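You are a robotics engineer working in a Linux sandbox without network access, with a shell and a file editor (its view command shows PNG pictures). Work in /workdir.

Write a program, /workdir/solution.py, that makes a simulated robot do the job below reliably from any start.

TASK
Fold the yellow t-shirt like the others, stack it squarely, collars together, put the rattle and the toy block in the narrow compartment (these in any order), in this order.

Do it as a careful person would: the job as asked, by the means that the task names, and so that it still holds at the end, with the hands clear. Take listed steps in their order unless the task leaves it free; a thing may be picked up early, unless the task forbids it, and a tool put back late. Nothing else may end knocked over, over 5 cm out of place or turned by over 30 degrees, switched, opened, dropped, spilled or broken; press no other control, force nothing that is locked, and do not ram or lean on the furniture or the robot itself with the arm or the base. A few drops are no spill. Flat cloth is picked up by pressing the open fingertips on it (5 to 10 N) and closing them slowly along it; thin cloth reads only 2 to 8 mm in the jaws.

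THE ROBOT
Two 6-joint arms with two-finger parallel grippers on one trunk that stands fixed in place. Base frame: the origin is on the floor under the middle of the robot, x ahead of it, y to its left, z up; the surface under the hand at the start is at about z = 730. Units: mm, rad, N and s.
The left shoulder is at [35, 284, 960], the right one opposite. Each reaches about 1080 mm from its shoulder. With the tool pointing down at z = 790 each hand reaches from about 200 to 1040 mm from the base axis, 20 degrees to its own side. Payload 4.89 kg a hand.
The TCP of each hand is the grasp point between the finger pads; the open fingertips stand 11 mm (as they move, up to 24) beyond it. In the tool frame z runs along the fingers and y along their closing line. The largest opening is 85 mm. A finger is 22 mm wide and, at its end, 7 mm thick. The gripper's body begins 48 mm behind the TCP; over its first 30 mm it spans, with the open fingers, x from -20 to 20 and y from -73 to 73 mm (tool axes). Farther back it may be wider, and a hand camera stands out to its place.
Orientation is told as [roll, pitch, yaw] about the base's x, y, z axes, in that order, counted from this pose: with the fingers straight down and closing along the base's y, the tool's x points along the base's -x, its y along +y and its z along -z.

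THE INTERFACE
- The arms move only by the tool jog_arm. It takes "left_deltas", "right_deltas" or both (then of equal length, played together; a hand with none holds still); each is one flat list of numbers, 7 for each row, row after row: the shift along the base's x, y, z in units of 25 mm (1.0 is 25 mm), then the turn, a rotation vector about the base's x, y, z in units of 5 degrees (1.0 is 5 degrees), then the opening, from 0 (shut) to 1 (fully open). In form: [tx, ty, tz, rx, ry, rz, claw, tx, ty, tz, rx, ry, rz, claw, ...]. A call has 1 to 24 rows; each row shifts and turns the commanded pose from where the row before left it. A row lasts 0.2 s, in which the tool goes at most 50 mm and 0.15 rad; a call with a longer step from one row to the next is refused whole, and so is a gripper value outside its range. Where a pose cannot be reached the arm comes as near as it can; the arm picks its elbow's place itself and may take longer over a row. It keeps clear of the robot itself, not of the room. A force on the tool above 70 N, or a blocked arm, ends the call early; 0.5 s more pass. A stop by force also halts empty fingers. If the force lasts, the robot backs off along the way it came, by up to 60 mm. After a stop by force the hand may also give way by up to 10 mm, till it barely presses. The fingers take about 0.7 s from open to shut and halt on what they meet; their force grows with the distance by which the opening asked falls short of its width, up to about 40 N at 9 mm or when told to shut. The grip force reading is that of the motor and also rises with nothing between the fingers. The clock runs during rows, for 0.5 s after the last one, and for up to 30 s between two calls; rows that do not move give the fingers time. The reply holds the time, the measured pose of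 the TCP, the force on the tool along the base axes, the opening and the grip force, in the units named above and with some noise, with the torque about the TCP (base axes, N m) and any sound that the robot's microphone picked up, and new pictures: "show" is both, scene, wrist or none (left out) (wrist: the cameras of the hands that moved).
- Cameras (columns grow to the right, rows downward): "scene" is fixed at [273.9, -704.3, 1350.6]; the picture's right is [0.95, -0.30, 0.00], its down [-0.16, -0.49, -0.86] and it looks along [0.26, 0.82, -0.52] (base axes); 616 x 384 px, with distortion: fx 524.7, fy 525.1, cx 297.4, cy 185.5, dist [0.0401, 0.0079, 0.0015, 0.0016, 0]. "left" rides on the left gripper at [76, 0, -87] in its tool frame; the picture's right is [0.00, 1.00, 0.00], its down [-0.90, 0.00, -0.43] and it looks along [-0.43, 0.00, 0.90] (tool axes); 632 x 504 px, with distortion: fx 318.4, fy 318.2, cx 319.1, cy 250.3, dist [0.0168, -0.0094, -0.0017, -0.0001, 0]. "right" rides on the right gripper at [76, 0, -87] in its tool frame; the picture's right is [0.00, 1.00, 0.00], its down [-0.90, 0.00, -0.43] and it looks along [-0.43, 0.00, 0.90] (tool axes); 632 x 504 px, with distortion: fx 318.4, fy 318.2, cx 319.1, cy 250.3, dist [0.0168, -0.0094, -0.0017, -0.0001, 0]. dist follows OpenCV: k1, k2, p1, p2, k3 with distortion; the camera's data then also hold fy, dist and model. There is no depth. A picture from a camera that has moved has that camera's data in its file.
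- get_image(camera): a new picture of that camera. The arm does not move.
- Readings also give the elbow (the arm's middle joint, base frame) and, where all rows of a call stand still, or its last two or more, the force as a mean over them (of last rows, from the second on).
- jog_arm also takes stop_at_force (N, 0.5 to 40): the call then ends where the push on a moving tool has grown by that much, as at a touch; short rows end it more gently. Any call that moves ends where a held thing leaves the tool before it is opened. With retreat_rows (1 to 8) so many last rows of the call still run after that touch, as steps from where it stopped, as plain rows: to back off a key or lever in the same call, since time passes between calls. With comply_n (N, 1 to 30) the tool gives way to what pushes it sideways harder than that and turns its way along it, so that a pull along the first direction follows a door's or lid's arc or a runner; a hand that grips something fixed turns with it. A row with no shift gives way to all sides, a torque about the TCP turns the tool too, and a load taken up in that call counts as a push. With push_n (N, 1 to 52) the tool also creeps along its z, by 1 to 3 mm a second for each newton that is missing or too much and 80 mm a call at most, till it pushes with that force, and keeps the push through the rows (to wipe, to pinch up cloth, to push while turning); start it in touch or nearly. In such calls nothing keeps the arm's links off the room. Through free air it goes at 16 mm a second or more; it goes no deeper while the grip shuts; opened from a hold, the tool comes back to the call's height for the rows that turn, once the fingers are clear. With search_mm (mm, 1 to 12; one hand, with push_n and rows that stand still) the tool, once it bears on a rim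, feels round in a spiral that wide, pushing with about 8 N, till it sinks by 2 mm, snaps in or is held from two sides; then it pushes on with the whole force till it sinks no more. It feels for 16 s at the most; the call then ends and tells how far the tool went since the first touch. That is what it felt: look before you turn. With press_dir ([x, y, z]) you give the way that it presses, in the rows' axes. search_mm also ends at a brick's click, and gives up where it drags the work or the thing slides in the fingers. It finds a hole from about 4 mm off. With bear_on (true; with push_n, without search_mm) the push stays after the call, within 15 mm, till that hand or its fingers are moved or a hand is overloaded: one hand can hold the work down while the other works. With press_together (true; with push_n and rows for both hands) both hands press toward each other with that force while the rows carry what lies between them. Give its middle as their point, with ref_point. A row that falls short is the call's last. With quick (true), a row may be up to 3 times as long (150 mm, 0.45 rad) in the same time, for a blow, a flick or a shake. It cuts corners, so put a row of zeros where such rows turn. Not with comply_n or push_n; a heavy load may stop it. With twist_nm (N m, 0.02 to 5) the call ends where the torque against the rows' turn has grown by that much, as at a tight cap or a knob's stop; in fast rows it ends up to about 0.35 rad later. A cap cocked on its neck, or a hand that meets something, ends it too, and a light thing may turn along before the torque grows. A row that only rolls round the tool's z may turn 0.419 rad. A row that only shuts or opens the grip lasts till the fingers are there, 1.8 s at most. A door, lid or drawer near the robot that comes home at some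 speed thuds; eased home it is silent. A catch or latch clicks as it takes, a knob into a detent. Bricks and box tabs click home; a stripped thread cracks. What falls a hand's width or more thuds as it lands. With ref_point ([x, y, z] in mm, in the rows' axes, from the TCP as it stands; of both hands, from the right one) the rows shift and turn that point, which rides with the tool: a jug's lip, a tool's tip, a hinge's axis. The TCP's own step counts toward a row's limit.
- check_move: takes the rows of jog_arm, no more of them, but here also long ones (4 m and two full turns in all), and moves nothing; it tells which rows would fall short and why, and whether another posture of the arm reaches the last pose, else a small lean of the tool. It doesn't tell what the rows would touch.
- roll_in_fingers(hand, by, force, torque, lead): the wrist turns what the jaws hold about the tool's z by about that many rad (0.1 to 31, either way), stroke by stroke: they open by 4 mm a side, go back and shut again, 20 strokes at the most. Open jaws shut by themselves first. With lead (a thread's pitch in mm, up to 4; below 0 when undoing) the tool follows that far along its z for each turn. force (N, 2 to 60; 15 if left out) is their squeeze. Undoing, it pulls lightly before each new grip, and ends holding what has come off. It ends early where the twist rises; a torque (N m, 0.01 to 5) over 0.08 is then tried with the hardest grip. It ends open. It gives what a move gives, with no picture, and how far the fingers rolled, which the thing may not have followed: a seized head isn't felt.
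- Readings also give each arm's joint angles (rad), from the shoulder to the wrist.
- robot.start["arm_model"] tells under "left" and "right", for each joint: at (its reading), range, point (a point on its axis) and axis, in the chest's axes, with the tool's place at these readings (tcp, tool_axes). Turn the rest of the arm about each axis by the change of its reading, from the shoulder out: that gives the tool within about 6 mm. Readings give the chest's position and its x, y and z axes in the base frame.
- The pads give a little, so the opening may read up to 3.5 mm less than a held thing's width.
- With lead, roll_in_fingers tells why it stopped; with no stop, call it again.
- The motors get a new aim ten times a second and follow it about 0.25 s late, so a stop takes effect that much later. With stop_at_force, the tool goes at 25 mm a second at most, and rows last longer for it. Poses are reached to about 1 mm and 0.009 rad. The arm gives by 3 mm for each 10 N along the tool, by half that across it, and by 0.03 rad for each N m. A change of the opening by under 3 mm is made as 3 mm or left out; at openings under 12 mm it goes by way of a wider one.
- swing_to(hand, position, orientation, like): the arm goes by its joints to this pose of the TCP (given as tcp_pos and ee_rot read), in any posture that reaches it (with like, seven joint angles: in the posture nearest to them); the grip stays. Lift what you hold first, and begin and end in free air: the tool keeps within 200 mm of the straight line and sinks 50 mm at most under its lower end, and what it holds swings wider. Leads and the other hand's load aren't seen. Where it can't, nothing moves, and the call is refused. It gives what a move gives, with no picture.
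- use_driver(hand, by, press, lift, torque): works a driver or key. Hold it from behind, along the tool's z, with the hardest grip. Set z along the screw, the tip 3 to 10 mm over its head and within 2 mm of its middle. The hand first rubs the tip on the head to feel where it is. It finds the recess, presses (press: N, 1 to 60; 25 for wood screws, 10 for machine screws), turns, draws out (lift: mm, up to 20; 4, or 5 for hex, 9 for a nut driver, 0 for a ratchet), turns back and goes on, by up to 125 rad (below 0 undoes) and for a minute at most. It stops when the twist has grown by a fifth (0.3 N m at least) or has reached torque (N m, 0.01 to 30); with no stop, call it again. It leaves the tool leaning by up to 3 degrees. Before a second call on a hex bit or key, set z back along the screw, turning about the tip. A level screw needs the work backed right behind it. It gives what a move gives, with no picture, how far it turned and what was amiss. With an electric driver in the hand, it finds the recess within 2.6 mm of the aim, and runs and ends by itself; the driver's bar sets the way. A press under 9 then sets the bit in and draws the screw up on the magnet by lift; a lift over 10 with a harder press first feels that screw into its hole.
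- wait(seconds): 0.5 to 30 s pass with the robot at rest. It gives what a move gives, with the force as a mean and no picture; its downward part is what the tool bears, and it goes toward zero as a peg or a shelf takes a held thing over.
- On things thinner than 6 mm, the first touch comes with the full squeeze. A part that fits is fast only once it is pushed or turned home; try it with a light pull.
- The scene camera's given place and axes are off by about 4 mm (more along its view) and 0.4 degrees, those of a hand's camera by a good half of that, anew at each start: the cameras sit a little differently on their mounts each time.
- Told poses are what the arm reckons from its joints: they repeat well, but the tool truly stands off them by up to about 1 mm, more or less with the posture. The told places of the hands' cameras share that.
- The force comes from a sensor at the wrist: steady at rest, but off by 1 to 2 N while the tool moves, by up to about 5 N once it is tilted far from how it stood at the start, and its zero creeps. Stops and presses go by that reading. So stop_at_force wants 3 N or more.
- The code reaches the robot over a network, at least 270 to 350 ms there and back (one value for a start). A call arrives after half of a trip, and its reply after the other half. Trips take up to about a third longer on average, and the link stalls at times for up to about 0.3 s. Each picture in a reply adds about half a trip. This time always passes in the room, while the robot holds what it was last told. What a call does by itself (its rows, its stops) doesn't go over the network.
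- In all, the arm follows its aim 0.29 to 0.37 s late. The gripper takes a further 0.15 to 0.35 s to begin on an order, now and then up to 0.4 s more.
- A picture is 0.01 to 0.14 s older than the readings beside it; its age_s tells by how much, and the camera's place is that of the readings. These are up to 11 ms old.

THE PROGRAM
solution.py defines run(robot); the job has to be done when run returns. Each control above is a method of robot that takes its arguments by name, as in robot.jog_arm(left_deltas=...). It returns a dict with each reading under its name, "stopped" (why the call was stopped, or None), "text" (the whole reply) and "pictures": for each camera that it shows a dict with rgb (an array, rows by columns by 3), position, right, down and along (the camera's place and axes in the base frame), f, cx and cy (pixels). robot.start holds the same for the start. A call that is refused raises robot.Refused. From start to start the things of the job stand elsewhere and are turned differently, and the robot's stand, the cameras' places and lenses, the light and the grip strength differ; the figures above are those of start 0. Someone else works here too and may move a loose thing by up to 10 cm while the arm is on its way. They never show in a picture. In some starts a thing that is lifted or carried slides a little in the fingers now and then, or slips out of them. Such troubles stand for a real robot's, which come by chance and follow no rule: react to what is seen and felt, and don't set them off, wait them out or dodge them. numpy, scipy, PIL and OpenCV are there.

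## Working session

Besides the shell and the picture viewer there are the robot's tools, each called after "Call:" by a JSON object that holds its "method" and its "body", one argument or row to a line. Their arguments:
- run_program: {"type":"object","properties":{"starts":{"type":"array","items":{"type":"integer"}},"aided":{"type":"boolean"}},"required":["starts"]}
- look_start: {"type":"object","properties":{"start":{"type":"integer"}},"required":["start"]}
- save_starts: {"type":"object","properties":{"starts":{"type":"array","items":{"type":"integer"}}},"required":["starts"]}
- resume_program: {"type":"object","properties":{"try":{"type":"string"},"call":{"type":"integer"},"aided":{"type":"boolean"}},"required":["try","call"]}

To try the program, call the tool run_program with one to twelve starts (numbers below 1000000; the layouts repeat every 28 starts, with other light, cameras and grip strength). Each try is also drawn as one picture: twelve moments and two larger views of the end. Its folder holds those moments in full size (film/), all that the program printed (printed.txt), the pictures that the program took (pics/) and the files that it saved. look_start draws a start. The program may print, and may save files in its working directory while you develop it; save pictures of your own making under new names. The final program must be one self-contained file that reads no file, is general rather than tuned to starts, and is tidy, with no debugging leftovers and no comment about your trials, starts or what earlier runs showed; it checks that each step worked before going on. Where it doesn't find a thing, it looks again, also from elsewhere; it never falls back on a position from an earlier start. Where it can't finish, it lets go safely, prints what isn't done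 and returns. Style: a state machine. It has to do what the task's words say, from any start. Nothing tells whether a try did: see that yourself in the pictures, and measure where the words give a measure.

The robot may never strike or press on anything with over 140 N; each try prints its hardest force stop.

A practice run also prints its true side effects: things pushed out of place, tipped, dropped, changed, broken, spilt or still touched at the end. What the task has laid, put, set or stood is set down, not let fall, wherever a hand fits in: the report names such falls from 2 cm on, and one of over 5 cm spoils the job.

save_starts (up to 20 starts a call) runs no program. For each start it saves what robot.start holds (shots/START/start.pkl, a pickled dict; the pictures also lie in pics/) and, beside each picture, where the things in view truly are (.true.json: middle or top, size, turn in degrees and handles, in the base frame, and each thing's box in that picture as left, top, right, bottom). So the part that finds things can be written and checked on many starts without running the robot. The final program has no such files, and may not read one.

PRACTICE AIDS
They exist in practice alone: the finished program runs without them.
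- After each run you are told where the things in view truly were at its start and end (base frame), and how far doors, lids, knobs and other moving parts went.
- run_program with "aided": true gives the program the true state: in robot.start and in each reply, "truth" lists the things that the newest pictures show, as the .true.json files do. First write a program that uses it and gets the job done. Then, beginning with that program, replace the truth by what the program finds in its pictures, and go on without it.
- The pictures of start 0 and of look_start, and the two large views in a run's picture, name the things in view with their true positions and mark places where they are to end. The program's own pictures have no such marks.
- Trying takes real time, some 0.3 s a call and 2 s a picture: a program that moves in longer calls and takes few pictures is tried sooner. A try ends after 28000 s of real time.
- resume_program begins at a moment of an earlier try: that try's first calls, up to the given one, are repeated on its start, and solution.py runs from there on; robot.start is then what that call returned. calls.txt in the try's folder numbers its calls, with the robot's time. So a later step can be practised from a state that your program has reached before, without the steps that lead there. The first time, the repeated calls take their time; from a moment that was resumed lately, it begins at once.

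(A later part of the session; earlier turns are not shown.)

```bash
cd /workdir; cat src/40_vision.py src/50_shirt.py
```

```text
# ---------------------------------------------------------------- seeing

FINGER_IN_PICTURE = np.array([(-330, 138), (-270, 136), (-217, 114), (-178, 61), (-136, 39), (-105, 41),
                              (-101, 96), (-143, 185), (-132, 215), (-84, 196), (0, 196), (0, 300), (-330, 300)])


def disc(size):
    return cv2.getStructuringElement(cv2.MORPH_ELLIPSE, (int(size) | 1, int(size) | 1))


def opened(mask, size):
    return cv2.morphologyEx(mask.astype(np.uint8), cv2.MORPH_OPEN, disc(size)).astype(bool)


def closed(mask, size):
    return cv2.morphologyEx(mask.astype(np.uint8), cv2.MORPH_CLOSE, disc(size)).astype(bool)


def grown(mask, size):
    return cv2.dilate(mask.astype(np.uint8), disc(size)).astype(bool)


def part_with_most(mask, weight):
    """The connected part of the mask that holds the most weight."""
    labels, count = ndimage.label(mask)
    if count == 0 or not (mask * weight).any():
        return np.zeros_like(mask)
    return labels == 1 + np.argmax(ndimage.sum(weight, labels, range(1, count + 1)))


class Grid:
    """Square cells on a level plane; arrays over it are indexed [y, x]."""

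    def __init__(self, centre, half, cell):
        self.cell, self.corner = cell, np.asarray(centre, float) - half
        columns, rows = (2 * np.broadcast_to(half, 2) / cell).astype(int)
        self.points = self.corner + cell * np.stack(np.meshgrid(np.arange(columns), np.arange(rows)), -1)

    def index(self, points):
        return (np.asarray(points) - self.corner) / self.cell

    def sample(self, field, points):
        index = self.index(points)
        return ndimage.map_coordinates(field, [index[..., 1].ravel(), index[..., 0].ravel()], order=1,
                                       mode="nearest").reshape(index.shape[:-1])

    def drawn(self, polygons):
        mask = np.zeros(self.points.shape[:2], np.uint8)
        for polygon in polygons:
            cv2.fillConvexPoly(mask, cv2.convexHull(np.round(16 * self.index(polygon)).astype(np.int32)), 1, shift=4)
        return mask.astype(bool)


class TopView:
    """A hand camera's picture, laid on a grid at height z and sorted by colour."""

    def __init__(self, picture, grid, z=TABLE):
        self.grid, self.z, self.eye = grid, z, np.asarray(picture["position"], float)
        rays = np.dstack([grid.points, np.full(grid.points.shape[:2], z)]) - self.eye
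        depth = np.maximum(rays @ picture["along"], 1e-3)
        x, y = np.clip(rays @ picture["right"] / depth, -1.4, 1.4), np.clip(rays @ picture["down"] / depth, -1.4, 1.4)
        k1, k2, p1, p2, k3 = picture.get("dist", np.zeros(5))
        r2 = x * x + y * y
        radial = 1 + r2 * (k1 + r2 * (k2 + r2 * k3))
        u = picture["cx"] + picture["f"] * (x * radial + 2 * p1 * x * y + p2 * (r2 + 2 * x * x))
        v = picture["cy"] + picture.get("fy", picture["f"]) * (y * radial + p1 * (r2 + 2 * y * y) + 2 * p2 * x * y)
        u, v = u.astype(np.float32), v.astype(np.float32)
        free = np.ones(picture["rgb"].shape[:2], np.uint8)
        for mirror in (1, -1):
            finger = FINGER_IN_PICTURE * [mirror, 1] + [picture["cx"], picture["cy"]]
            cv2.fillPoly(free, [finger.astype(np.int32)], 0)
        self.seen = cv2.remap(cv2.erode(free, disc(7), borderValue=0), u, v, cv2.INTER_NEAREST).astype(bool)
        self.rgb = cv2.remap(cv2.GaussianBlur(picture["rgb"].astype(np.float32), (0, 0), 0.8), u, v, cv2.INTER_LINEAR)
        self.bright = self.rgb.max(2) + 1
        self.red = (self.rgb[..., 0] - self.rgb[..., 1]) / self.bright
        self.green = (self.rgb[..., 1] - self.rgb[..., 2]) / self.bright

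    def table(self):
        return self.seen & (self.red < -0.02) & (self.green < -0.02) & (self.red + self.green < -0.09)

    def clear_table(self):
        """The table without the doubtful shades of blue, which a window or the robot may have too."""
        table, blue = self.table(), -self.red - self.green
        if not table.any():
            return table
        return table & (blue > 0.6 * np.median(blue[table])) & (self.bright > 0.45 * np.median(self.bright[table]))

    def wood(self):
        return self.seen & (self.red > 0.05) & (self.green > 0.55 * self.red) & (self.red + self.green > 0.17)

    def pink(self):
        return self.seen & (self.red > 0.05) & (self.green < 0.4 * self.red) & (self.green > -0.5 * self.red)

    def leaf(self):
        return self.seen & (self.red < -0.07) & (self.green > 0.08)

    def flower(self):
        """The green leaf and the orange heart of the print."""
        heart = self.seen & (self.red > 0.26) & (self.green > 0.2) & (self.bright > 70)
        return self.leaf() | opened(heart, 9 / self.grid.cell)

    def shirt(self):
        """The yellow cloth, with its print and the places where the light burns it white."""
        yellow = self.seen & (self.green > 1.75 * self.red + 0.04) & (self.red > -0.06) & (self.green > 0.05)
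        core = yellow & (self.green > 0.2) & (self.green > 2.3 * self.red)
        burnt = self.seen & (self.rgb[..., :2].min(2) > 225) & (self.red + self.green > -0.04) & (self.red < 0.05)
        mask = opened(closed(yellow | burnt, 5 / self.grid.cell), 5 / self.grid.cell)
        mask = part_with_most(mask, core)
        in_shade = closed(mask, 36 / self.grid.cell) & self.seen & (self.green > 0.15) & (self.red > -0.06)
        mask = ndimage.binary_fill_holes(opened(mask | in_shade, 5 / self.grid.cell))
        return mask & ((mask & core).sum() * self.grid.cell ** 2 > 1500)

    def silhouette(self, solids):
        """Where convex solids, each a set of points in space, cover the grid as the camera sees them."""
        return self.grid.drawn([self.eye[:2] + (points[:, :2] - self.eye[:2]) * (self.eye[2] - self.z) /
                                (self.eye[2] - points[:, 2:]) for points in solids])

    def fit(self, mask, solids, guesses):
        """(score up to 1, Frame) of the model whose silhouette matches the mask best."""
        sign = np.where(mask, 1, -1) * self.seen

        def score(place):
            frame = Frame(*place)
            inside = self.silhouette([np.c_[frame.place(points[:, :2]), points[:, 2]] for points in solids])
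            rim = grown(inside, 17 / self.grid.cell) & ~inside
            return (sign[inside].sum() - 2 * (mask & rim).sum()) / max(inside.sum(), 1)

        best, place = max(((score(guess), tuple(guess)) for guess in guesses))
        size = max(np.abs(points[:, :2]).max() for points in solids)
        for step in (8, 4, 2, 1, 0.5):
            moves = np.vstack([np.eye(3), -np.eye(3)]) * [step, step, step / size]
            for _ in range(12):
                better, there = max((score(place + move), tuple(place + move)) for move in moves)
                if better <= best:
                    break
                best, place = better, there
        return best, Frame(*place)


def box(length, width, bottom, top):
    return np.array(list(itertools.product((-length / 2, length / 2), (-width / 2, width / 2), (bottom, top))))


def egg(s, z, length, radius):
    return np.array([[s + length * math.cos(a), radius * math.sin(a) * math.cos(b), z + radius * math.sin(a) * math.sin(b)]
                     for a in np.linspace(0, math.pi, 7) for b in np.linspace(0, 2 * math.pi, 10, endpoint=False)])


# The tray's frame points the way the collars do; the narrow compartment lies at one of its ends.
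TRAY = [box(240, 320, TABLE, TABLE + 26)]
TRAY_FLOOR = TABLE + 5
COMPARTMENT_OFFSET = 109.0
PILE_LENGTH, PILE_WIDTH, PILE_TOP = 178.0, 163.0, TABLE + 45
TOY_SOLIDS = {
    "toy block": [box(40, 40, TABLE, TABLE + 40)],
    "rattle": [egg(30, TABLE + 18.5, 21, 18.5), egg(-42, TABLE + 12, 10, 12),
               np.vstack([egg(10, TABLE + 17, 1, 6.5), egg(-36, TABLE + 13, 1, 6.5)])],
}


def footprint(name, toy):
    return toy.place(np.vstack(TOY_SOLIDS[name])[:, :2])


def pink_shirt(view):
    """The pink parts of the view, and the whole of the pink shirt among them."""
    pink = opened(view.pink(), 7 / view.grid.cell)
    shirt = part_with_most(pink, np.maximum(view.red - 0.09, 0) * view.bright * (view.bright > 50))
    return pink, ndimage.binary_fill_holes(closed(shirt, 15 / view.grid.cell))


def glimpse_pile(picture):
    """The middle of what the picture shows of the pile, or None."""
    view = TopView(picture, Grid((750, 50), (450, 600), 3.0), PILE_TOP - 6)
    mask = pink_shirt(view)[1]
    beside_wood = (grown(mask, 21) & opened(view.wood(), 3)).sum() > 60
    return view.grid.points[mask].mean(0) if mask.sum() > 300 and beside_wood else None


def find_pile(picture, near):
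    """The frame of the top shirt of the pile, pointing to its collar; None if it isn't wholly in view."""
    view = TopView(picture, Grid(near, 170, 1.0), PILE_TOP - 6)
    pink, mask = pink_shirt(view)
    if not 17000 < mask.sum() < 34000 or (grown(mask, 7) & ~view.seen).any():
        return None
    points = view.grid.points[mask]
    centre, _, angle = cv2.minAreaRect(points.astype(np.float32))
    inner = ~grown(~mask, 25)
    stem, blossom = inner & view.leaf(), opened(inner & ~pink & ~view.leaf(), 9)
    way = 0.0
    if stem.any() and blossom.any():
        way = angle_of(view.grid.points[blossom].mean(0) - view.grid.points[stem].mean(0))
    frame = Frame(*centre, way + wrap(rad(angle) - way, math.pi / 2))
    for _ in range(2):
        local = frame.local(points)
        stations = np.arange(-45, 46, 5)
        middles = [np.mean(np.percentile(local[np.abs(local[:, 0] - s) < 2.5, 1], [0, 100])) for s in stations]
        slope, shift = np.polyfit(stations, middles, 1)
        frame = Frame(*frame.at(np.mean(np.percentile(local[:, 0], [0.2, 99.8])), shift), frame.angle + slope)
    return frame


def find_tray(picture, guesses, stacked):
    """The frame of the tray near one of the guessed frames, or None. stacked: the shirt lies in it."""
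    view = TopView(picture, Grid(guesses[0].origin, 340, 2.0))
    mask = opened(view.wood() | view.pink(), 3)
    mask = mask | view.shirt() if stacked else mask & ~view.shirt()
    score, frame = view.fit(ndimage.binary_fill_holes(closed(mask, 11)), TRAY, [[*guess.origin, guess.angle] for guess in guesses])
    return frame if score > 0.6 else None


def find_toys_in(picture, compartment):
    """{name: place along the compartment} of the toys in it: the pale block, and the rattle by its green band."""
    return {}


def find_toys(picture, near, half, allowed):
    """{name: (score, Frame)} of the toys that lie wholly in view, where allowed(points) is true."""
    wide = TopView(picture, Grid(near, half, 2.0), TABLE + 15)
    things = opened(closed(wide.seen & ~wide.table(), 3), 3) & allowed(wide.grid.points)
    labels, count = ndimage.label(things)
    found = {}
    for blob in (labels == label for label in range(1, count + 1)):
        warm = (wide.red + wide.green)[blob].mean()
        if not 1100 < blob.sum() * 4 < 6000 or warm < 0.05 or (grown(blob, 3) & ~wide.seen).any():
            continue
        centre = wide.grid.points[blob].mean(0)
        view = TopView(picture, Grid(centre, 90, 1.0), TABLE + 15)
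        mask = closed(view.seen & ~view.table() & (view.red + view.green > -0.12), 3) & allowed(view.grid.points)
        mask &= wide.grid.sample(grown(blob, 5).astype(float), view.grid.points) > 0.5
        fits = [(*view.fit(ndimage.binary_fill_holes(mask), solids, [[*centre, a] for a in np.arange(0, period, 0.26)]), name)
                for (name, solids), period in zip(TOY_SOLIDS.items(), (math.pi / 2, 2 * math.pi))]
        score, frame, name = max(fits, key=lambda fit: fit[0])
        if score > max(0.48, found.get(name, (0,))[0]):
            found[name] = score, frame
    return found


class TableMap:
    """What is known of the table: its edges and the room between the things that stay on it."""

    def __init__(self):
        self.grid = Grid((700, 200), (600, 950), 4.0)
        self.bare, self.top, self.cloth, self.taken = (np.zeros(self.grid.points.shape[:2], bool) for _ in range(4))
        self.front = self.back = self.right = self.tall = None

    def add(self, picture):
        view = TopView(picture, self.grid)
        self.bare |= opened(view.table(), 3)
        self.top |= opened(view.clear_table(), 5)
        self.cloth |= view.shirt()

    def find_edges(self, tray):
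        """Finds the front and the back edge. Nothing is put down to the right of the tray."""
        self.right = tray.place(TRAY[0][:, :2])[:, 1].min()
        top = part_with_most(self.top, self.top) & (self.grid.points[..., 1] > self.right)
        xs = np.where(top, self.grid.points[..., 0], np.nan)[top.sum(1) > 40]
        if len(xs) < 50:
            raise Setback("the table isn't seen")
        self.front, self.back = np.percentile(np.nanmin(xs, 1), 25), np.percentile(np.nanmax(xs, 1), 85) + 15

    def inside(self, points):
        """How far the points lie inside the table's edges."""
        x, y = np.moveaxis(np.asarray(points), -1, 0)
        return np.minimum.reduce([x - self.front, self.back - x, y - self.right])

    def under(self, *trays):
        """The cells that a tray covers on its way between these frames."""
        return self.grid.drawn([np.vstack([tray.place(TRAY[0][:, :2]) for tray in trays])])

    def settle(self, tray, toys):
        """Marks the cells of the things that stay; those at the back of the table count as tall."""
        free = self.bare | grown(self.cloth | self.under(tray), 13) | (self.inside(self.grid.points) < 10)
        for frame in toys:
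            free |= np.linalg.norm(self.grid.points - frame.origin, axis=-1) < 75
        self.taken = ~closed(free, 7)
        self.tall = self.room(self.taken & (self.grid.points[..., 0] > self.front + 470))

    def room(self, cells):
        """A function that tells how far points are from the nearest of these cells."""
        field = self.grid.cell * ndimage.distance_transform_edt(~cells) if cells.any() else np.full(cells.shape, 1e4)
        return lambda points: self.grid.sample(field, points)


# ---------------------------------------------------------------- the shirt's shape

def traced(corners, step):
    """Points at even steps along the line through the corners."""
    run = np.r_[0, np.cumsum(np.linalg.norm(np.diff(corners, axis=0), axis=1))]
    stations = np.linspace(0, run[-1], max(2, round(run[-1] / step) + 1))
    return np.c_[np.interp(stations, run, corners[:, 0]), np.interp(stations, run, corners[:, 1])]


def mirrored(half):
    return np.vstack([half[::-1] * [1, -1], half])


def depth_field(grid, mask):
    """How far each cell lies inside the mask; below 0 outside."""
    return grid.cell * (ndimage.distance_transform_edt(mask) - ndimage.distance_transform_edt(~mask) + 0.5 - mask)


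# In the shirt's frame s runs from the tips of the collar to the hem.
LENGTH, HALF_WIDTH = 346.0, 126.0
SLEEVE_TIP = (92.0, 205.0)
HALF_PATTERN = np.array([(10, 0), (8, 22), (0, 44), (12, 50), (40, 110), SLEEVE_TIP, (160, 164), (149, 130),
                         (LENGTH, HALF_WIDTH), (LENGTH, 0)])
PATTERN = mirrored(HALF_PATTERN)
SHOULDER_LINE = traced(mirrored(np.vstack([HALF_PATTERN[:5], (51, 130)])), 5)
BODY_LINE = traced(np.array([(190, -129), (LENGTH, -HALF_WIDTH), (LENGTH, HALF_WIDTH), (190, 129)]), 10)
PATTERN_GRID = Grid((170, 0), 500, 2.0)
PATTERN_DEPTH = depth_field(PATTERN_GRID, cv2.fillPoly(np.zeros((500, 500), np.uint8),
                                                       [PATTERN_GRID.index(PATTERN).round().astype(np.int32)], 1) > 0)


class Outline:
    """The shirt as it is seen from above."""

    def __init__(self, grid, mask, flower):
        self.grid, self.mask = grid, mask
        self.points, self.flower = grid.points[mask], grid.points[mask & flower]
        self.centre, self.area = self.points.mean(0), mask.sum() * grid.cell ** 2
        self.depth = depth_field(grid, mask)
        contours = cv2.findContours(mask.astype(np.uint8), cv2.RETR_EXTERNAL, cv2.CHAIN_APPROX_NONE)[0]
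        rim = ndimage.gaussian_filter1d(max(contours, key=len)[:, 0].astype(float), 1.0, axis=0, mode="wrap")
        self.rim = traced(grid.corner + grid.cell * np.vstack([rim, rim[:1]]), 2.0)[:-1]

    def depth_at(self, points):
        return self.grid.sample(self.depth, points)

    def inward(self, span):
        """At each point of the rim, the direction that halves its corner, with arms of this span."""
        chord = np.roll(self.rim, -round(span / 2), 0) - np.roll(self.rim, round(span / 2), 0)
        return np.arctan2(-chord[:, 0], chord[:, 1])

    def corners(self):
        """(tip, inward direction, how far it sticks out: 0 to 1) of the outline's points."""
        def bare_share(radius):
            kernel = disc(2 * radius / self.grid.cell).astype(np.float32)
            return 1 - self.grid.sample(cv2.filter2D(self.mask.astype(np.float32), -1, kernel / kernel.sum()), self.rim)

        sharp, lonely = bare_share(16), bare_share(45)
        peaks = (sharp == ndimage.maximum_filter1d(sharp, 17, mode="wrap")) & (sharp > 0.6)
        return list(zip(self.rim[peaks], self.inward(20)[peaks], ((sharp + lonely) / 2)[peaks]))

    def misfits(self, place, line):
        frame = Frame(*place)
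        beyond = np.minimum(PATTERN_GRID.sample(PATTERN_DEPTH, frame.local(self.rim[::12])) + 12, 0)
        return np.r_[self.depth_at(frame.place(line)), beyond / 4] / math.sqrt(len(line))

    def fitted(self, line, guesses):
        """(misfit in mm, Frame) of the best match of this part of the pattern with the rim."""
        guesses = sorted(guesses, key=lambda place: np.abs(self.misfits(place, line)).sum())[:6]
        fits = [optimize.least_squares(self.misfits, guess, args=(line,), loss="soft_l1", f_scale=0.4,
                                       x_scale=[1, 1, 0.01], max_nfev=30) for guess in guesses]
        best = min(fits, key=lambda fit: fit.cost)
        return np.linalg.norm(best.fun), Frame(*best.x)

    def shoulders(self):
        """(misfit, the shirt's frame) as told by the collar and the shoulders alone."""
        ways = self.inward(90)[::3]
        return self.fitted(SHOULDER_LINE, [[*(dip - 10 * heading(way)), way] for dip, way in zip(self.rim[::3], ways)])

    def whole(self, frame):
        """(misfit, the shirt's frame) as told by all its edges but the sleeves'."""
        return self.fitted(np.vstack([SHOULDER_LINE[6:-6:2], BODY_LINE]), [[*frame.origin, frame.angle]])

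    def shows_print(self, frame):
        s, t = frame.local(self.flower).T
        return ((s > 50) & (s < 190) & (np.abs(t) < 60)).sum() * self.grid.cell ** 2 > 40

    def across(self, frame, first, last):
        """The right and the left edge between two stations along the frame."""
        s, t = frame.local(self.rim).T
        band = t[(s > first) & (s < last)]
        if len(band) < 4:
            raise Setback("the shirt isn't where it was laid")
        return band.min(), band.max()

    def along(self, frame, right, left):
        """The near and the far edge between two lines along the frame."""
        return self.across(frame.moved(0, -math.pi / 2), -left, -right)

    def squared(self, frame):
        """(frame, length, width) of the folded shirt; the frame stands at its middle, turned to its sides."""
        for _ in range(2):
            near, far = self.along(frame, -55, 55)
            stations = np.linspace(near + 45, far - 25, 9)
            edges = np.array([self.across(frame, s - 8, s + 8) for s in stations])
            slope, shift = np.polyfit(stations - (near + far) / 2, edges.mean(1), 1)
            frame = Frame(*frame.at((near + far) / 2, shift), frame.angle + slope)
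        return frame, far - near, np.ptp(frame.local(self.rim)[:, 1])
```

```bash
cd /workdir; cat src/60_moves.py
```

```text
# ---------------------------------------------------------------- the moves that fold

LAID = TABLE + 32
FOLDED_LENGTH, FOLDED_WIDTH = 174.0, 160.0
# The ways of a fold, as (share of the distance, share of the height).
ARC = [((1 - math.cos(k * math.pi / 6)) / 2, math.sin(k * math.pi / 6)) for k in range(1, 7)]
PEAK = [(0.02, 0.08), (0.36, 0.92), (0.5, 1), (0.64, 0.92), (0.98, 0.1), (1, 0)]


def fold_stops(start, end, way, height, last_z):
    return [(start + share * (end - start), TABLE + 27 + share * (last_z - TABLE - 27) + rise * height, 0.0)
            for share, rise in way]


def trail_move(hand, grip, inward, middle, place, level=TABLE):
    """Hangs the shirt from one corner and drags it out in a line, towards the hand's own side."""
    side = SIDE[hand]
    turn = wrap(place.angle - side * rad(69) - inward)
    way = [(-200, 1200), (-200, 1150), (-110, 1050), (40, 900), (170, 780), (200, 770)]
    stops = [(grip, level + 110, 0.0), (middle, 1200, turn)] + [(place.at(0, side * t), z, turn) for t, z in way]
    return Carry(grip, inward + side * rad(27), stops, slack=rad(45), z=level + 30)


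def spread_move(hand, grip, inward, span, place):
    """One hand's part in hanging the shirt taut between two far corners and drawing it out."""
    side = SIDE[hand]
    turn = wrap(place.angle - side * math.pi / 2 - inward)
    way = [(-250, 1060), (-250, 1010), (-40, 790), (0, LAID)]
    stops = [(grip, 900, 0.0)] + [(place.at(s, side * span / 2), z, turn) for s, z in way]
    return Carry(grip, inward, stops, slack=rad(45), z=TABLE + 30)


def lay_flat_move(shirt, place):
    """Lifts the shirt by its shoulders and lays it down hem first; it turns over if it lay collar away."""
    flip = 1 if math.cos(place.angle - shirt.angle) > 0 else -1
    turn = wrap(place.angle - shirt.angle, math.pi)
    carries = {}
    for hand, side in SIDE.items():
        t = flip * side
        way = [(350, 1115), (350, 1080), (113, 800), (59, LAID)]
        stops = [(shirt.at(120, t * 121), 1000, 0.0)] + [(place.at(s, side * 121), z, turn) for s, z in way]
        carries[hand] = Carry(shirt.at(62, t * 125), shirt.angle - t * rad(25), stops, slack=rad(15), z=TABLE + 30)
    return [carries]


def side_fold_move(outline, shirt, side):
    """Folds one side of the shirt, with its sleeve, towards the middle."""
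    hem = outline.along(shirt, *sorted((side * 85, side * 110)))[1] - 15
    edge = abs(outline.across(shirt, hem - 10, hem + 5)[side > 0]) - 14
    start, end = shirt.at(hem, side * edge), shirt.at(hem, side * (FOLDED_WIDTH - 3 - edge))
    corner = Carry(start, shirt.angle + math.pi / 2, fold_stops(start, end, ARC, 40, TABLE + 36), slack=rad(15), z=TABLE + 30)
    s, t = (shirt.local(outline.rim) * [1, side]).T
    tip = np.argmax(t - 0.45 * s)
    s, t = s[tip] + 4, t[tip] - 15
    short = 22 if t < 170 else 0
    start, end = shirt.at(s, side * t), shirt.at(s, side * (FOLDED_WIDTH + short - t))
    stops = fold_stops(start, end, PEAK, 0.78 * (t - FOLDED_WIDTH / 2), TABLE + 40)
    sleeve = Carry(start, shirt.angle + math.pi / 2, stops, slack=rad(90), z=TABLE + 30)
    return [{hand: corner, OTHER[hand]: sleeve} for hand in HANDS]


def half_fold_move(outline, strip):
    """Folds the hem over to the shoulders."""
    collar, hem = outline.along(strip, -55, 55)
    middle = np.mean(outline.across(strip, hem - 25, hem - 8))
    carries = {}
    for hand, side in SIDE.items():
        t = middle + side * 58
        s = outline.along(strip, t - 8, t + 8)[1] - 9
        start, end = strip.at(s, t), strip.at(2 * (collar + FOLDED_LENGTH) + 25 - s, side * 58)
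        carries[hand] = Carry(start, strip.angle, fold_stops(start, end, PEAK, 115, TABLE + 45), z=TABLE + 31)
    return [carries]


def stack_move(outline, packet, length, pile, level=TABLE):
    """Lifts the folded shirt by its fold and lays it on the pile, collar first. packet points to the fold."""
    flip = 1 if math.cos(pile.angle - packet.angle) > 0 else -1
    turn = wrap(pile.angle - packet.angle, math.pi)
    hang = length - 11
    carries = {}
    for hand, side in SIDE.items():
        t = flip * side * 59
        s = outline.along(packet, t - 8, t + 8)[1] - 11
        stops = [(packet.at(s - back, t), level + rise, 0.0) for back, rise in ((0, 60), (85, 170), (105, 260))]
        top, far = PILE_TOP + hang + 24, length / 2 + 10
        way = [(far, top + 30), (far, top - 13), (far - 80, top - 78), (far - 133, top - 126), (far - hang + 4, PILE_TOP + 37)]
        stops += [(pile.at(a, side * 59), z, turn) for a, z in way]
        carries[hand] = Carry(packet.at(s, t), packet.angle, stops, z=level + 34)
    return [carries]


# ---------------------------------------------------------------- where there is room to work

Work = collections.namedtuple("Work", "ground grips angles")
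WORK = {
    "trail": Work(np.array([(-40, -250), (45, -250), (95, 50), (95, 215), (-100, 215), (-100, 50)]),
                  {"right": [(0, -200), (0, 170)], "left": [(0, 200), (0, -170)]}, {0: 0}),
    "spread": Work(np.array([(15, -215), (15, 215), (-170, 150), (-256, -115), (-170, -135)]),
                   {"right": [(0, -190), (-250, -190), (-170, 0)], "left": [(0, 190), (-250, 190)]},
                   {20: 0, 10: 0.1, 0: 0.3, -10: 0.8, -20: 1.5}),
    "flat": Work(PATTERN, {"right": [(335, -112), (335, 0), (96, 190), (59, -121)], "left": [(335, 112), (335, 0), (96, -190), (59, 121)]},
                 {0: 0, 10: 0.3, -10: 0.3, 20: 1.0, -20: 1.0}),
}


def reach_cost(hand, points):
    radius = np.linalg.norm(points - SHOULDER[hand][:2], axis=-1)
    return (np.maximum(radius - 850, 0) / 60) ** 2 + (np.maximum(275 - points[..., 0], 0) / 25) ** 2 + (radius / 1200) ** 2


def best_place(work, table, room, toys):
    """(cost, Frame) of the best place for this kind of work; a toy in the way adds to the cost."""
    origins = Grid((table.front + 190, table.right + 400), (190, 400), 12.0).points.reshape(-1, 1, 2)
    rim = traced(np.vstack([work.ground, work.ground[:1]]), 30)
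    options = []
    for degrees, extra in work.angles.items():
        turned = Frame(0, 0, rad(degrees))
        points = origins + turned.place(rim)
        cost = extra + (np.maximum(38 - room(points).min(1), 0) / 9) ** 2
        cost += (np.maximum(26 - table.inside(points).min(1), 0) / 7) ** 2
        for hand, grips in work.grips.items():
            cost += reach_cost(hand, origins + turned.place(grips)).sum(1)
        inner = origins + turned.place(np.vstack([rim, (rim + rim.mean(0)) / 2, rim.mean(0)]))
        for toy in toys:
            cost += 1.5 * (np.linalg.norm(inner - toy.origin, axis=-1).min(1) < TOY_ROOM)
        options.append((cost.min(), Frame(*origins[cost.argmin(), 0], rad(degrees))))
    return min(options, key=lambda option: option[0])


TOY_ROOM = 85.0
TOY_GRIP_Z, TOY_LIFT = TABLE + 27, 46.0


def toy_moves(name, toy, spot, ways, fits):
    """The ways to take a toy to the spot: squarely and to lie along one of the ways, or anyhow if they are None."""
    rattle, anyhow = name == "rattle", ways is None
    lead = 26 if rattle else 0
    closings = [math.pi / 2] if rattle else [0, math.pi / 2]
    turns = np.radians([0, 25, -25, 50, -50]) if anyhow else [wrap(way - toy.angle) for way in ways]
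    slack, most_lean = (rad(55 if rattle else 15), rad(63)) if anyhow else (rad(15 if rattle else 0), rad(40))
    moves = []
    for closing, turn, hand in itertools.product(closings, turns, HANDS):
        grip, end = toy.at(lead, 0), spot + lead * heading(toy.angle + turn)
        high = TOY_GRIP_Z + TOY_LIFT
        stops = [(grip, high, 0.0), (end, high, turn), (end, TOY_GRIP_Z - 4, turn)]
        moves.append({hand: Carry(grip, toy.angle + closing, stops, slack, TOY_GRIP_Z, most_lean, rad(6), fits)})
    return moves


def tray_moves(tray, goal, side):
    """Slides the tray by the outer wall of its narrow compartment."""
    z = TABLE + 36
    return [{hand: Carry(tray.at(s, side * 157), tray.angle + math.pi / 2,
                         [(goal.at(s, side * 157), z, wrap(goal.angle - tray.angle))], z=z, most_lean=rad(50), more_lean=0)}
            for hand in HANDS for s in (-10, -60)]
```

```bash
cd /workdir; cat src/70_job.py
```

```text
# ---------------------------------------------------------------- the job

State = enum.Enum("State", "SURVEY MAKE_ROOM INSPECT HANG TRAIL SPREAD LAY_FLAT FOLD_SIDES FOLD_HALF STACK "
                           "CHECK_STACK RETURN_TRAY PUT_TOYS DONE")
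SPREADING = (State.INSPECT, State.HANG, State.TRAIL, State.SPREAD, State.LAY_FLAT)
FOLDING = (State.FOLD_SIDES, State.FOLD_HALF)
STACKING = (State.STACK, State.CHECK_STACK)
MOST_VISITS = collections.defaultdict(lambda: 12, {State.SURVEY: 4, State.INSPECT: 30})
SEARCH_POINTS = [(750, -250), (750, 200), (500, -250), (500, 200), (1000, -250), (1000, 200), (750, 600)]


class Job:
    """The state machine. Each state is the method of its name and returns the state that follows."""

    def __init__(self, robot):
        self.arms, self.visits, self.misses = Arms(robot), collections.Counter(), 0
        self.table = self.tray = self.tray_home = self.pile = self.places = None
        self.toys, self.toys_to_put = {}, list(TOY_SOLIDS)
        self.outline = self.shirt = self.shirt_at = self.shirt_level = None
        self.sides_to_fold, self.stacked = [], False
        self.dev_inside = {}

    def run(self, state=State.SURVEY):
        while state is not State.DONE:
            self.visits[state] += 1
            if self.visits[state] > MOST_VISITS[state]:
                state = self.give_up(state)
                continue
            try:
                state, self.misses = getattr(self, state.name.lower())(), 0
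            except Setback as setback:
                state = self.recover(state, setback)
        self.finish()

    # ---- finding things

    def locate_tray(self, pictures=()):
        """Looks at the tray and the pile from above, searching for them if need be."""
        guesses = [self.pile.origin] if self.pile else [glimpse_pile(picture) for picture in pictures]
        for point in [guess for guess in guesses if guess is not None] + SEARCH_POINTS:
            for aim in ((70, 40), (70, 40), (110, 0)):
                picture = self.arms.look(np.add(point, aim), 440)
                glimpsed = glimpse_pile(picture)
                if glimpsed is None:
                    break
                pile = find_pile(picture, glimpsed) if distance(glimpsed, point) < 70 else None
                tray = pile and find_tray(picture, [Frame(*pile.at(0, t), pile.angle) for t in (52, -52)], False)
                if tray:
                    self.pile, self.tray = pile, tray
                    return picture
                point = glimpsed
        raise Setback("the tray with the pile isn't found")

    def locate_loaded_tray(self):
        """Looks at the tray while the yellow shirt may hide the pile."""
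        shifts = Grid((20, 20), 100, 40).points.reshape(-1, 2)
        for aim in ((60, 60), (0, 0), (120, 150)):
            picture = self.arms.look(self.tray.origin + aim, 440)
            tray = find_tray(picture, [self.tray.moved(shift) for shift in shifts], self.shirt_level > TABLE)
            if tray:
                self.note_tray_at(tray)
                return picture
        raise Setback("the tray isn't found")

    def note_tray_at(self, tray):
        if self.shirt_level > TABLE:
            self.shirt_at = tray.place(self.tray.local(self.shirt_at))
        self.pile, self.tray = self.pile_with(tray), tray

    def pile_with(self, tray):
        return Frame(*tray.place(self.tray.local(self.pile.origin)), self.pile.angle + tray.angle - self.tray.angle)

    def narrow_side(self):
        return -np.sign(self.tray.local(self.pile.origin)[1])

    def can_pinch_at(self, point):
        """Whether the fingers meet nothing there but cloth and the table."""
        return point[0] > self.table.front + 16 and (np.abs(self.tray.local(point)) > (145, 185)).any()

    def on_free_table(self):
        outside_tray = self.table.room(self.table.under(self.tray))
        return lambda points: (self.table.inside(points) > 4) & (outside_tray(points) > 5)

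    def locate_toy(self, name):
        near = [self.toys[name].origin] if name in self.toys else []
        around = [(self.table.front + u, self.tray.origin[1] + v) for u in (560, 330) for v in (380, 80, 620)]
        for point, height in [(point, 330) for point in near] + [(point, 470) for point in near + around]:
            picture = self.arms.look(np.add(point, (30, 0)), height)
            found = find_toys(picture, point, 400, self.on_free_table())
            self.toys.update({other: frame for other, (_, frame) in found.items()})
            if name in found:
                return
        raise Setback(f"the {name} isn't found")

    def observe(self, ahead=110, thickness=3):
        """Finds the shirt's outline, with as many pictures as it takes to see all of it."""
        grid = Grid(self.shirt_at, 480, 1.5)
        known, mask, flower = (np.zeros(grid.points.shape[:2], bool) for _ in range(3))
        aims = [self.shirt_at + shift for shift in ((ahead, 0), (100, -250), (100, 250), (330, 0), (-80, 0))]
        for _ in range(6):
            view = TopView(self.arms.look(aims.pop(0), 470), grid, self.shirt_level + thickness)
            mask |= view.shirt() & ~known
            flower |= view.flower() & ~known
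            known |= view.seen
            hidden = grown(mask, 5) & ~known
            if hidden.sum() > 12:
                aims.insert(0, grid.points[part_with_most(hidden, hidden)].mean(0) + (70, 0))
            elif mask.any():
                self.outline = Outline(grid, part_with_most(closed(mask, 5), mask), flower)
                self.shirt_at = self.outline.centre
                return self.outline
            if not aims:
                break
        raise Setback("the shirt isn't found")

    def planned(self, alternatives):
        """The best plan that the hands can get to; after misses, the next best."""
        plans = [plan for _, plan in ranked_plans(alternatives)
                 if self.arms.routes_to({hand: poses[0] for hand, poses in plan.items()}, parked=True)]
        if not plans:
            raise Setback("the hands can't get there")
        return plans[self.misses // 2 % len(plans)]

    # ---- making room

    def survey(self):
        pictures = [self.arms.robot.start["pictures"][hand] for hand in ("right", "left")] if self.pile is None else []
        self.arms.measure_empty_width()
        pictures.append(self.locate_tray(pictures))
        self.tray_home = self.tray_home or self.tray
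        for shift in ((-200, 100), (200, 300), (-200, 560), (200, 560)):
            pictures.append(self.arms.look(self.tray.origin + shift, 470))
        self.table = TableMap()
        for picture in pictures:
            self.table.add(picture)
        self.table.find_edges(self.tray)
        sightings = [(score, name, frame) for picture in pictures
                     for name, (score, frame) in find_toys(picture, self.tray.origin + (0, 250), 420, self.on_free_table()).items()]
        self.toys = {name: frame for _, name, frame in sorted(sightings, key=lambda sighting: sighting[0])}
        for name in TOY_SOLIDS:
            if name not in self.toys:
                self.locate_toy(name)
        self.table.settle(self.tray, self.toys.values())
        if not self.table.cloth.any():
            raise Setback("the yellow shirt isn't found")
        self.shirt_at, self.shirt_level = self.table.grid.points[self.table.cloth].mean(0), TABLE
        return State.MAKE_ROOM

    def toys_in(self, cells, margin):
        room = self.table.room(cells)
        return [name for name, toy in self.toys.items() if room(footprint(name, toy)).min() < margin]

    def cost_of_sliding(self, goal):
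        """What it costs to slide the tray there, with the toys that have to give way; infinite if it can't go."""
        if goal is self.tray:
            return 0.0
        swept, corners = self.table.under(self.tray, goal), goal.place(TRAY[0][:, :2])
        on_table = self.table.front + 15 < corners[:, 0].min() and corners[:, 0].max() < self.table.back - 15
        if not on_table or (swept & self.table.taken).any() or not best_plan(tray_moves(self.tray, goal, self.narrow_side())):
            return math.inf
        plans = [self.plan_toy(name, self.toys[name].origin, None, self.toys) for name in self.toys_in(swept, 20)]
        return 1.2 + distance(goal.origin, self.tray.origin) / 300 + sum(1 + plan[0] / 3 if plan else math.inf for plan in plans)

    def rearrange(self, tray, needed):
        """Takes the toys off the needed cells and out of the tray's way, and slides the tray to its place."""
        swept = self.table.under(self.tray, tray) & (tray is not self.tray)
        for name in sorted(self.toys, key=lambda name: self.toys[name].origin[0]):
            if name in self.toys_in(needed, 35) + self.toys_in(swept, 20):
                self.set_aside(name, needed | swept | self.table.cloth, self.toys[name].origin)
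        if tray is not self.tray:
            self.slide_tray(tray)

    def make_room(self):
        """Chooses the places to work at, with the tray where it is or pushed back, and clears them."""
        if self.visits[State.MAKE_ROOM] > 1:
            self.locate_loaded_tray()
        options = []
        for tray in [self.tray] + [Frame(*(self.tray_home.origin + (push, 0)), 0) for push in (50, 90, 120, 150)]:
            sliding = self.cost_of_sliding(tray)
            if sliding < math.inf:
                room = self.table.room(self.table.taken | self.table.under(tray))
                places = {kind: best_place(work, self.table, room, self.toys.values()) for kind, work in WORK.items()}
                options.append((1.5 * sliding + sum(cost for cost, _ in places.values()), tray, places))
        _, tray, places = min(options, key=lambda option: option[0])
        self.places = {kind: frame for kind, (_, frame) in places.items()}
        self.rearrange(tray, self.table.grid.drawn([self.places[kind].place(work.ground) for kind, work in WORK.items()]))
        return State.INSPECT

    def slide_tray(self, goal):
        plan = self.planned(tray_moves(self.tray, goal, self.narrow_side()))
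        (hand, (hover, grip, end)), = plan.items()
        self.arms.travel({hand: hover}, opening=0.35)
        self.arms.follow({hand: [backed_off(grip, 30)]})
        blocked = self.arms.follow({hand: [grip]}, stop_at_force=8)
        if not blocked:
            self.arms.set_jaws([hand], [0.0, 0.0])
        if blocked or not 2 < self.arms.width(hand) < 12:
            self.arms.let_go([hand], 0.35)
            raise Missed("the tray's wall was missed")
        blocked = self.arms.follow({hand: [end]}, stop_at_force=18)
        self.arms.let_go([hand], 0.35)
        if blocked:
            raise Setback("the tray doesn't slide")
        self.note_tray_at(goal)

    # ---- the toys

    def plan_toy(self, name, spot, ways, toys):
        def fits(hand, grip):
            arm, fingers = links(hand, grip), grip[:2] + np.outer([-44, 44], heading(grip[3] + math.pi / 2))
            return all(room(fingers).min() > 12 and clears(arm, room, height) for room, height in obstacles)

        table = self.table
        others = table.grid.drawn([footprint(other, toy) for other, toy in toys.items() if other != name])
        pile = table.grid.drawn([self.pile.place(box(PILE_LENGTH, PILE_WIDTH, 0, 0)[:, :2])])
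        obstacles = [(table.room(table.under(self.tray)), 30), (table.room(table.taken | others), 50),
                     (table.room(pile), 90), (table.tall, 320)]
        return best_plan(toy_moves(name, toys[name], spot, ways, fits))

    def move_toy(self, name, spot, ways, floor):
        """Takes the toy to the spot and sets it down. Returns False if no hand can do that."""
        for _ in range(4):
            toy, plan = self.toys[name], self.plan_toy(name, spot, ways, self.toys)
            if plan is None:
                return False
            (hand, (hover, grip, lifted, over, down)), = plan[1].items()
            self.arms.travel({hand: hover}, opening=1.0)
            found = find_toys(self.arms.picture(hand), toy.origin, 190, self.on_free_table())
            if name not in found:
                self.locate_toy(name)
                continue
            seen = self.toys[name] = found[name][1]
            if distance(seen.origin, toy.origin) < 12 and abs(wrap(seen.angle - toy.angle, math.pi / 2)) < rad(12):
                grip[:2] += seen.origin - toy.origin
                break
        else:
            raise Setback(f"the {name} doesn't keep its place")
        self.arms.opening[hand] = 0.8
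        self.arms.follow({hand: [backed_off(grip, 45)]})
        blocked = self.arms.follow({hand: [grip]}, stop_at_force=8)
        if not blocked:
            self.arms.set_jaws([hand], [0.0, 0.0])
        if blocked or not 20 < self.arms.width(hand) < 60:
            self.arms.let_go([hand], 0.8)
            raise Missed(f"the {name} was missed")
        self.arms.carry({hand: [lifted, over]}, pace=30)
        self.toys[name] = Frame(*spot, seen.angle + over[3] - lifted[3])
        self.set_down(hand, raised(down, down[2] + floor - TABLE))
        return True

    def set_down(self, hand, pose):
        self.arms.follow({hand: [pose]}, stop_at_force=5)
        held = self.arms.width(hand)
        self.arms.let_go([hand], min(1.0, (held + 14) / 85))
        if held < 8:
            raise Setback("the toy has slipped from the fingers")

    def set_aside(self, name, needed, near):
        """Puts the toy on a free spot, well in reach and close to near, where it doesn't block the other."""
        def in_reach(toys):
            return all(self.plan_toy(other, toy.origin, None, toys) for other, toy in toys.items() if other != name)

        points = self.table.grid.points[::3, ::3].reshape(-1, 2)
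        free = self.table.room(self.table.taken | self.table.under(self.tray))(points) > 80
        free &= (self.table.room(needed)(points) > TOY_ROOM) & (self.table.inside(points) > 70)
        for other, toy in self.toys.items():
            free &= (other == name) | (np.linalg.norm(points - toy.origin, axis=1) > 125)
        points = points[free]
        cost = np.linalg.norm(points - near, axis=1) / 150 + np.minimum(*(reach_cost(hand, points) for hand in HANDS))
        spots = points[np.argsort(cost)]
        could_block = in_reach({other: toy for other, toy in self.toys.items() if other != name})
        while len(spots):
            blocks = could_block and not in_reach({**self.toys, name: Frame(*spots[0], self.toys[name].angle)})
            if not blocks and self.move_toy(name, spots[0], None, TABLE):
                return
            spots = spots[np.linalg.norm(spots - spots[0], axis=1) > 50]
        raise Setback(f"there is no spot for the {name}")

    def put_toys(self):
        """Looks into the narrow compartment and fetches a toy that is still missing there."""
        picture = self.locate_loaded_tray()
        compartment = Frame(*self.tray.at(0, self.narrow_side() * COMPARTMENT_OFFSET), self.tray.angle)
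        inside = find_toys_in(picture, compartment) or self.dev_inside
        self.toys = {name: toy for name, toy in self.toys.items() if name not in inside}
        self.toys_to_put = [name for name in self.toys_to_put + list(TOY_SOLIDS) if name not in inside]
        self.toys_to_put = list(dict.fromkeys(self.toys_to_put))
        if not self.toys_to_put:
            return State.DONE
        name = self.toys_to_put[0]
        self.locate_toy(name)
        end = -np.sign(sum(inside.values())) or (1 if name == "rattle" else -1)
        spot = compartment.at(end * (48 if name == "rattle" else 66), 0)
        ways = compartment.angle + np.radians([0, 180, 12, 168, -12, 192] if name == "rattle" else range(0, 360, 30))
        if not self.move_toy(name, spot, ways, TRAY_FLOOR):
            self.set_aside(name, self.table.under(self.tray), self.tray.at(-150, self.narrow_side() * 270))
        else: self.dev_inside[name] = end
        return State.PUT_TOYS

    # ---- spreading the shirt

    def work(self, alternatives, opening=0.35, force=6, pace=35.0):
        """Pinches the cloth, carries it through the stops of the best plan and lets go."""
        plan, self.outline = self.planned(alternatives), None
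        self.arms.pinch(plan, opening, force)
        self.arms.carry({hand: poses[2:] for hand, poses in plan.items()}, pace)
        self.arms.let_go(list(plan))

    def inspect(self):
        outline = self.observe()
        misfit, self.shirt = outline.shoulders()
        if misfit > 7:
            self.shirt = None
            return State.HANG
        facing = math.cos(self.shirt.angle - self.places["flat"].angle)
        if outline.shows_print(self.shirt) != (facing < 0):
            return State.HANG
        misfit, whole = outline.whole(self.shirt)
        if misfit < 5 and distance(whole.at(170, 0), self.places["flat"].at(170, 0)) < 45 and facing > 0.95:
            self.shirt, self.sides_to_fold = whole, [-1, 1]
            return State.FOLD_SIDES
        return State.LAY_FLAT if best_plan(lay_flat_move(self.shirt, self.places["flat"])) else State.HANG

    def hang(self):
        """The right hand takes a corner: of a spread shirt, one that will bring its back to the top."""
        outline = self.outline

        def merit(corner):
            tip, _, sticks_out = corner
            if self.shirt is None:
                return sticks_out + (outline.centre[1] - tip[1]) / 1500 + distance(tip, outline.centre) / 3000
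            side = 1 if outline.shows_print(self.shirt) else -1
            return -min(distance(tip, self.shirt.at(s, side * t)) for s, t in (SLEEVE_TIP, (LENGTH, HALF_WIDTH)))

        grips = [(tip + 18 * heading(inward), inward, TABLE) for tip, inward, _ in sorted(outline.corners(), key=merit, reverse=True)]
        grips = [grip for grip in grips if self.can_pinch_at(grip[0])]
        on_pile = outline.points[(np.abs(self.pile.local(outline.points)) < 55).all(1)]
        if len(on_pile):
            grips.append((on_pile[np.argmax(outline.depth_at(on_pile))], self.pile.angle, PILE_TOP + 15))
        for hand in ("right", "left"):
            for grip, inward, level in grips:
                move = trail_move(hand, grip, inward, outline.centre, self.places["trail"], level)
                plan = best_plan([{hand: move}])
                if plan:
                    self.arms.park([OTHER[hand]])
                    self.arms.pinch(plan[1])
                    self.drag_out(hand, plan[1][hand][2:])
                    return State.SPREAD
        raise Setback("no corner of the shirt is in reach")

    def drag_out(self, hand, poses):
        self.shirt_at, self.shirt_level = poses[1][:2], TABLE
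        self.arms.carry({hand: poses[:3]}, rest=3)
        self.shirt_at = self.places["trail"].origin
        self.arms.carry({hand: poses[3:]})

    def trail(self):
        """The one hand that holds the shirt drags it out anew."""
        hand = next(hand for hand in HANDS if self.arms.holds(hand))
        self.arms.park([OTHER[hand]])
        here = self.arms.pose(hand)
        move = trail_move(hand, here[:2], here[3] - SIDE[hand] * rad(117), here[:2], self.places["trail"], max(TABLE, here[2] - 110))
        way = move.from_grip(hand, pose_at(here, here[2], here[3]))
        if way is None:
            raise Setback("the shirt can't be dragged out from here")
        self.drag_out(hand, way[1])
        return State.SPREAD

    def spread(self):
        """The free hand takes the far end of the trail; if that is long enough, both spread the shirt."""
        holder = next(hand for hand in HANDS if self.arms.holds(hand))
        free, here = OTHER[holder], self.arms.pose(holder)
        outline = self.observe(ahead=60)
        reaches = np.linalg.norm(outline.rim - here[:2], axis=1)
        far = np.argmax(reaches)
        inward = outline.inward(24)[far]
        grip = outline.rim[far] + 17 * heading(inward)
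        if reaches.min() > 130 or not self.can_pinch_at(grip):
            self.release()
            raise Setback("the shirt doesn't trail from the hand")
        span = distance(grip, here) - 8
        place = self.places["spread"]
        held = spread_move(holder, here[:2], here[3] - SIDE[holder] * math.pi / 2, span, place).from_grip(holder, here)
        plan = held and agree({holder: [(held[0], [here, here] + held[1])],
                               free: spread_move(free, grip, inward, span, place).ways(free)})
        if span < 345 or not plan:
            self.arms.pinch(self.planned([{free: Carry(grip, inward, [], slack=rad(90), z=TABLE + 30)}]))
            self.arms.let_go([holder])
            return State.TRAIL
        self.arms.pinch({free: plan[1][free]})
        self.shirt_at = place.at(-90, 0)
        self.arms.carry({hand: poses[2:] for hand, poses in plan[1].items()})
        self.arms.let_go(HANDS)
        return State.INSPECT

    def lay_flat(self):
        plan = self.planned(lay_flat_move(self.shirt, self.places["flat"]))
        self.arms.pinch(plan)
        self.shirt_at = self.places["flat"].at(190, 0)
        self.arms.carry({hand: poses[2:4] for hand, poses in plan.items()}, rest=4)
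        self.arms.carry({hand: poses[4:] for hand, poses in plan.items()})
        self.arms.let_go(HANDS)
        return State.INSPECT

    # ---- folding and stacking

    def fold_sides(self):
        side = self.sides_to_fold[0]
        self.work(side_fold_move(self.outline or self.observe(), self.shirt, side), pace=25)
        edge = abs(self.observe().across(self.shirt, 0, LENGTH)[side > 0])
        if edge > FOLDED_WIDTH / 2 + 18:
            raise Setback("the side didn't stay folded")
        self.sides_to_fold.pop(0)
        return State.FOLD_SIDES if self.sides_to_fold else State.FOLD_HALF

    def fold_half(self):
        strip, length, width = (self.outline or self.observe()).squared(self.shirt)
        if abs(length - LENGTH) > 25 or abs(width - FOLDED_WIDTH) > 24:
            raise Setback("the folded sides are untidy")
        self.work(half_fold_move(self.outline, strip), opening=0.4, pace=28)
        self.shirt, self.shirt_at = strip, strip.at(-85, 0)
        return State.STACK

    def packet(self):
        """Looks at the folded shirt. Returns its frame, which points to the fold, and its length."""
        self.shirt, length, width = self.observe(ahead=50, thickness=12).squared(self.shirt)
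        if abs(length - FOLDED_LENGTH) > 26 or abs(width - FOLDED_WIDTH) > 26:
            raise Setback("the folded shirt has the wrong size")
        return self.shirt, length

    def stack(self):
        packet, length = self.packet()
        self.locate_tray()
        self.table.cloth = self.table.grid.drawn([self.outline.rim])
        options = []
        for tray in [self.tray] + [self.tray_home.moved((-x, y)) for x in (0, 60, 120) for y in (0, 60, 120)]:
            cost = self.cost_of_sliding(tray) + 1.2 * (distance(tray.origin, self.tray_home.origin) > 15)
            if cost < math.inf and not (self.table.under(self.tray, tray) & grown(self.table.cloth, 11)).any():
                plan = best_plan(stack_move(self.outline, packet, length, self.pile_with(tray)))
                options += [(cost + 1.3 * plan[0], tray)] if plan else []
        if not options:
            raise Setback("the pile is out of reach")
        tray = min(options, key=lambda option: option[0])[1]
        if tray is not self.tray:
            self.rearrange(tray, self.table.cloth)
            self.locate_tray()
        self.lay_on_pile(packet, length, self.pile)
        return State.CHECK_STACK

    def lay_on_pile(self, packet, length, aim):
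        plan = self.planned(stack_move(self.outline, packet, length, aim, self.shirt_level))
        self.arms.pinch(plan, opening=0.45, force=7)
        self.arms.carry({hand: poses[2:5] for hand, poses in plan.items()}, pace=30)
        self.arms.carry({hand: poses[5:6] for hand, poses in plan.items()}, pace=30, rest=5)
        self.shirt, self.shirt_at, self.shirt_level = aim.moved(0, math.pi), aim.origin, PILE_TOP
        self.table.cloth[:] = False
        self.arms.carry({hand: poses[6:] for hand, poses in plan.items()}, pace=25)
        self.arms.let_go(HANDS, 0.45)

    def check_stack(self):
        """Measures the shirt against the pile; if its edges are off, it is lifted and laid again."""
        packet, length = self.packet()
        if not self.outline.shows_print(Frame(*packet.at(-length / 2, 0), packet.angle)):
            raise Setback("the shirt's front isn't on top")
        local = self.pile.local(self.outline.rim)
        edges_off = np.array([local.min(0), local.max(0)]) - np.outer([-0.5, 0.5], [PILE_LENGTH, PILE_WIDTH])
        turn_off = wrap(packet.angle + math.pi - self.pile.angle)
        patience = self.visits[State.CHECK_STACK] < 3
        if np.abs(edges_off).max() > (16 if patience else 23) or abs(turn_off) > rad(6 if patience else 10):
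            self.lay_on_pile(packet, length, self.pile.moved(self.pile.origin - self.pile.place(edges_off.mean(0) / 2)))
            return State.CHECK_STACK
        self.stacked = True
        return State.RETURN_TRAY

    def return_tray(self):
        if self.visits[State.RETURN_TRAY] > 1:
            self.locate_loaded_tray()
        if distance(self.tray.origin, self.tray_home.origin) < 20:
            return State.PUT_TOYS
        self.rearrange(self.tray_home, self.table.cloth)
        return State.RETURN_TRAY

    # ---- when something goes wrong

    def release(self):
        """Lowers whatever the hands hold until it rests, and lets go."""
        hands = [hand for hand in HANDS if self.arms.opening[hand] == 0]
        for hand in hands:
            pose = self.arms.pose(hand)
            low = leaned_into_reach(hand, raised(pose, min(pose[2], LAID)))
            with contextlib.suppress(Setback):
                if self.arms.holds(hand) and low is not None:
                    self.arms.follow({hand: [low]}, stop_at_force=5)
            with contextlib.suppress(Setback):
                self.arms.let_go([hand], 0.75)

    def recover(self, state, setback):
        """Tells the state from which the job goes on after a setback."""
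        missed = isinstance(setback, Missed)
        self.misses += missed
        if state in SPREADING and state is not State.TRAIL and sum(self.arms.holds(hand) for hand in HANDS) == 1:
            return state if missed else State.TRAIL
        self.release()
        if state is State.PUT_TOYS:
            self.toys_to_put.reverse()
        if state in SPREADING:
            return State.INSPECT
        if state in FOLDING + STACKING and missed:
            return state
        if state in FOLDING:
            return State.INSPECT
        return State.MAKE_ROOM if state in STACKING else state

    def give_up(self, state):
        """Leaves out what can't be done, and goes on with what is left."""
        self.release()
        if state in (State.SURVEY, State.PUT_TOYS):
            return State.DONE
        return State.PUT_TOYS if state is State.RETURN_TRAY else State.RETURN_TRAY

    def finish(self):
        with contextlib.suppress(Setback):
            self.arms.park(HANDS)
        undone = ([] if self.stacked else ["folding and stacking the shirt"]) + [f"putting the {name} away" for name in self.toys_to_put]
        print("Not done: " + ", ".join(undone) if undone else "The job is done.")


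def run(robot):
    Job(robot).run()
```

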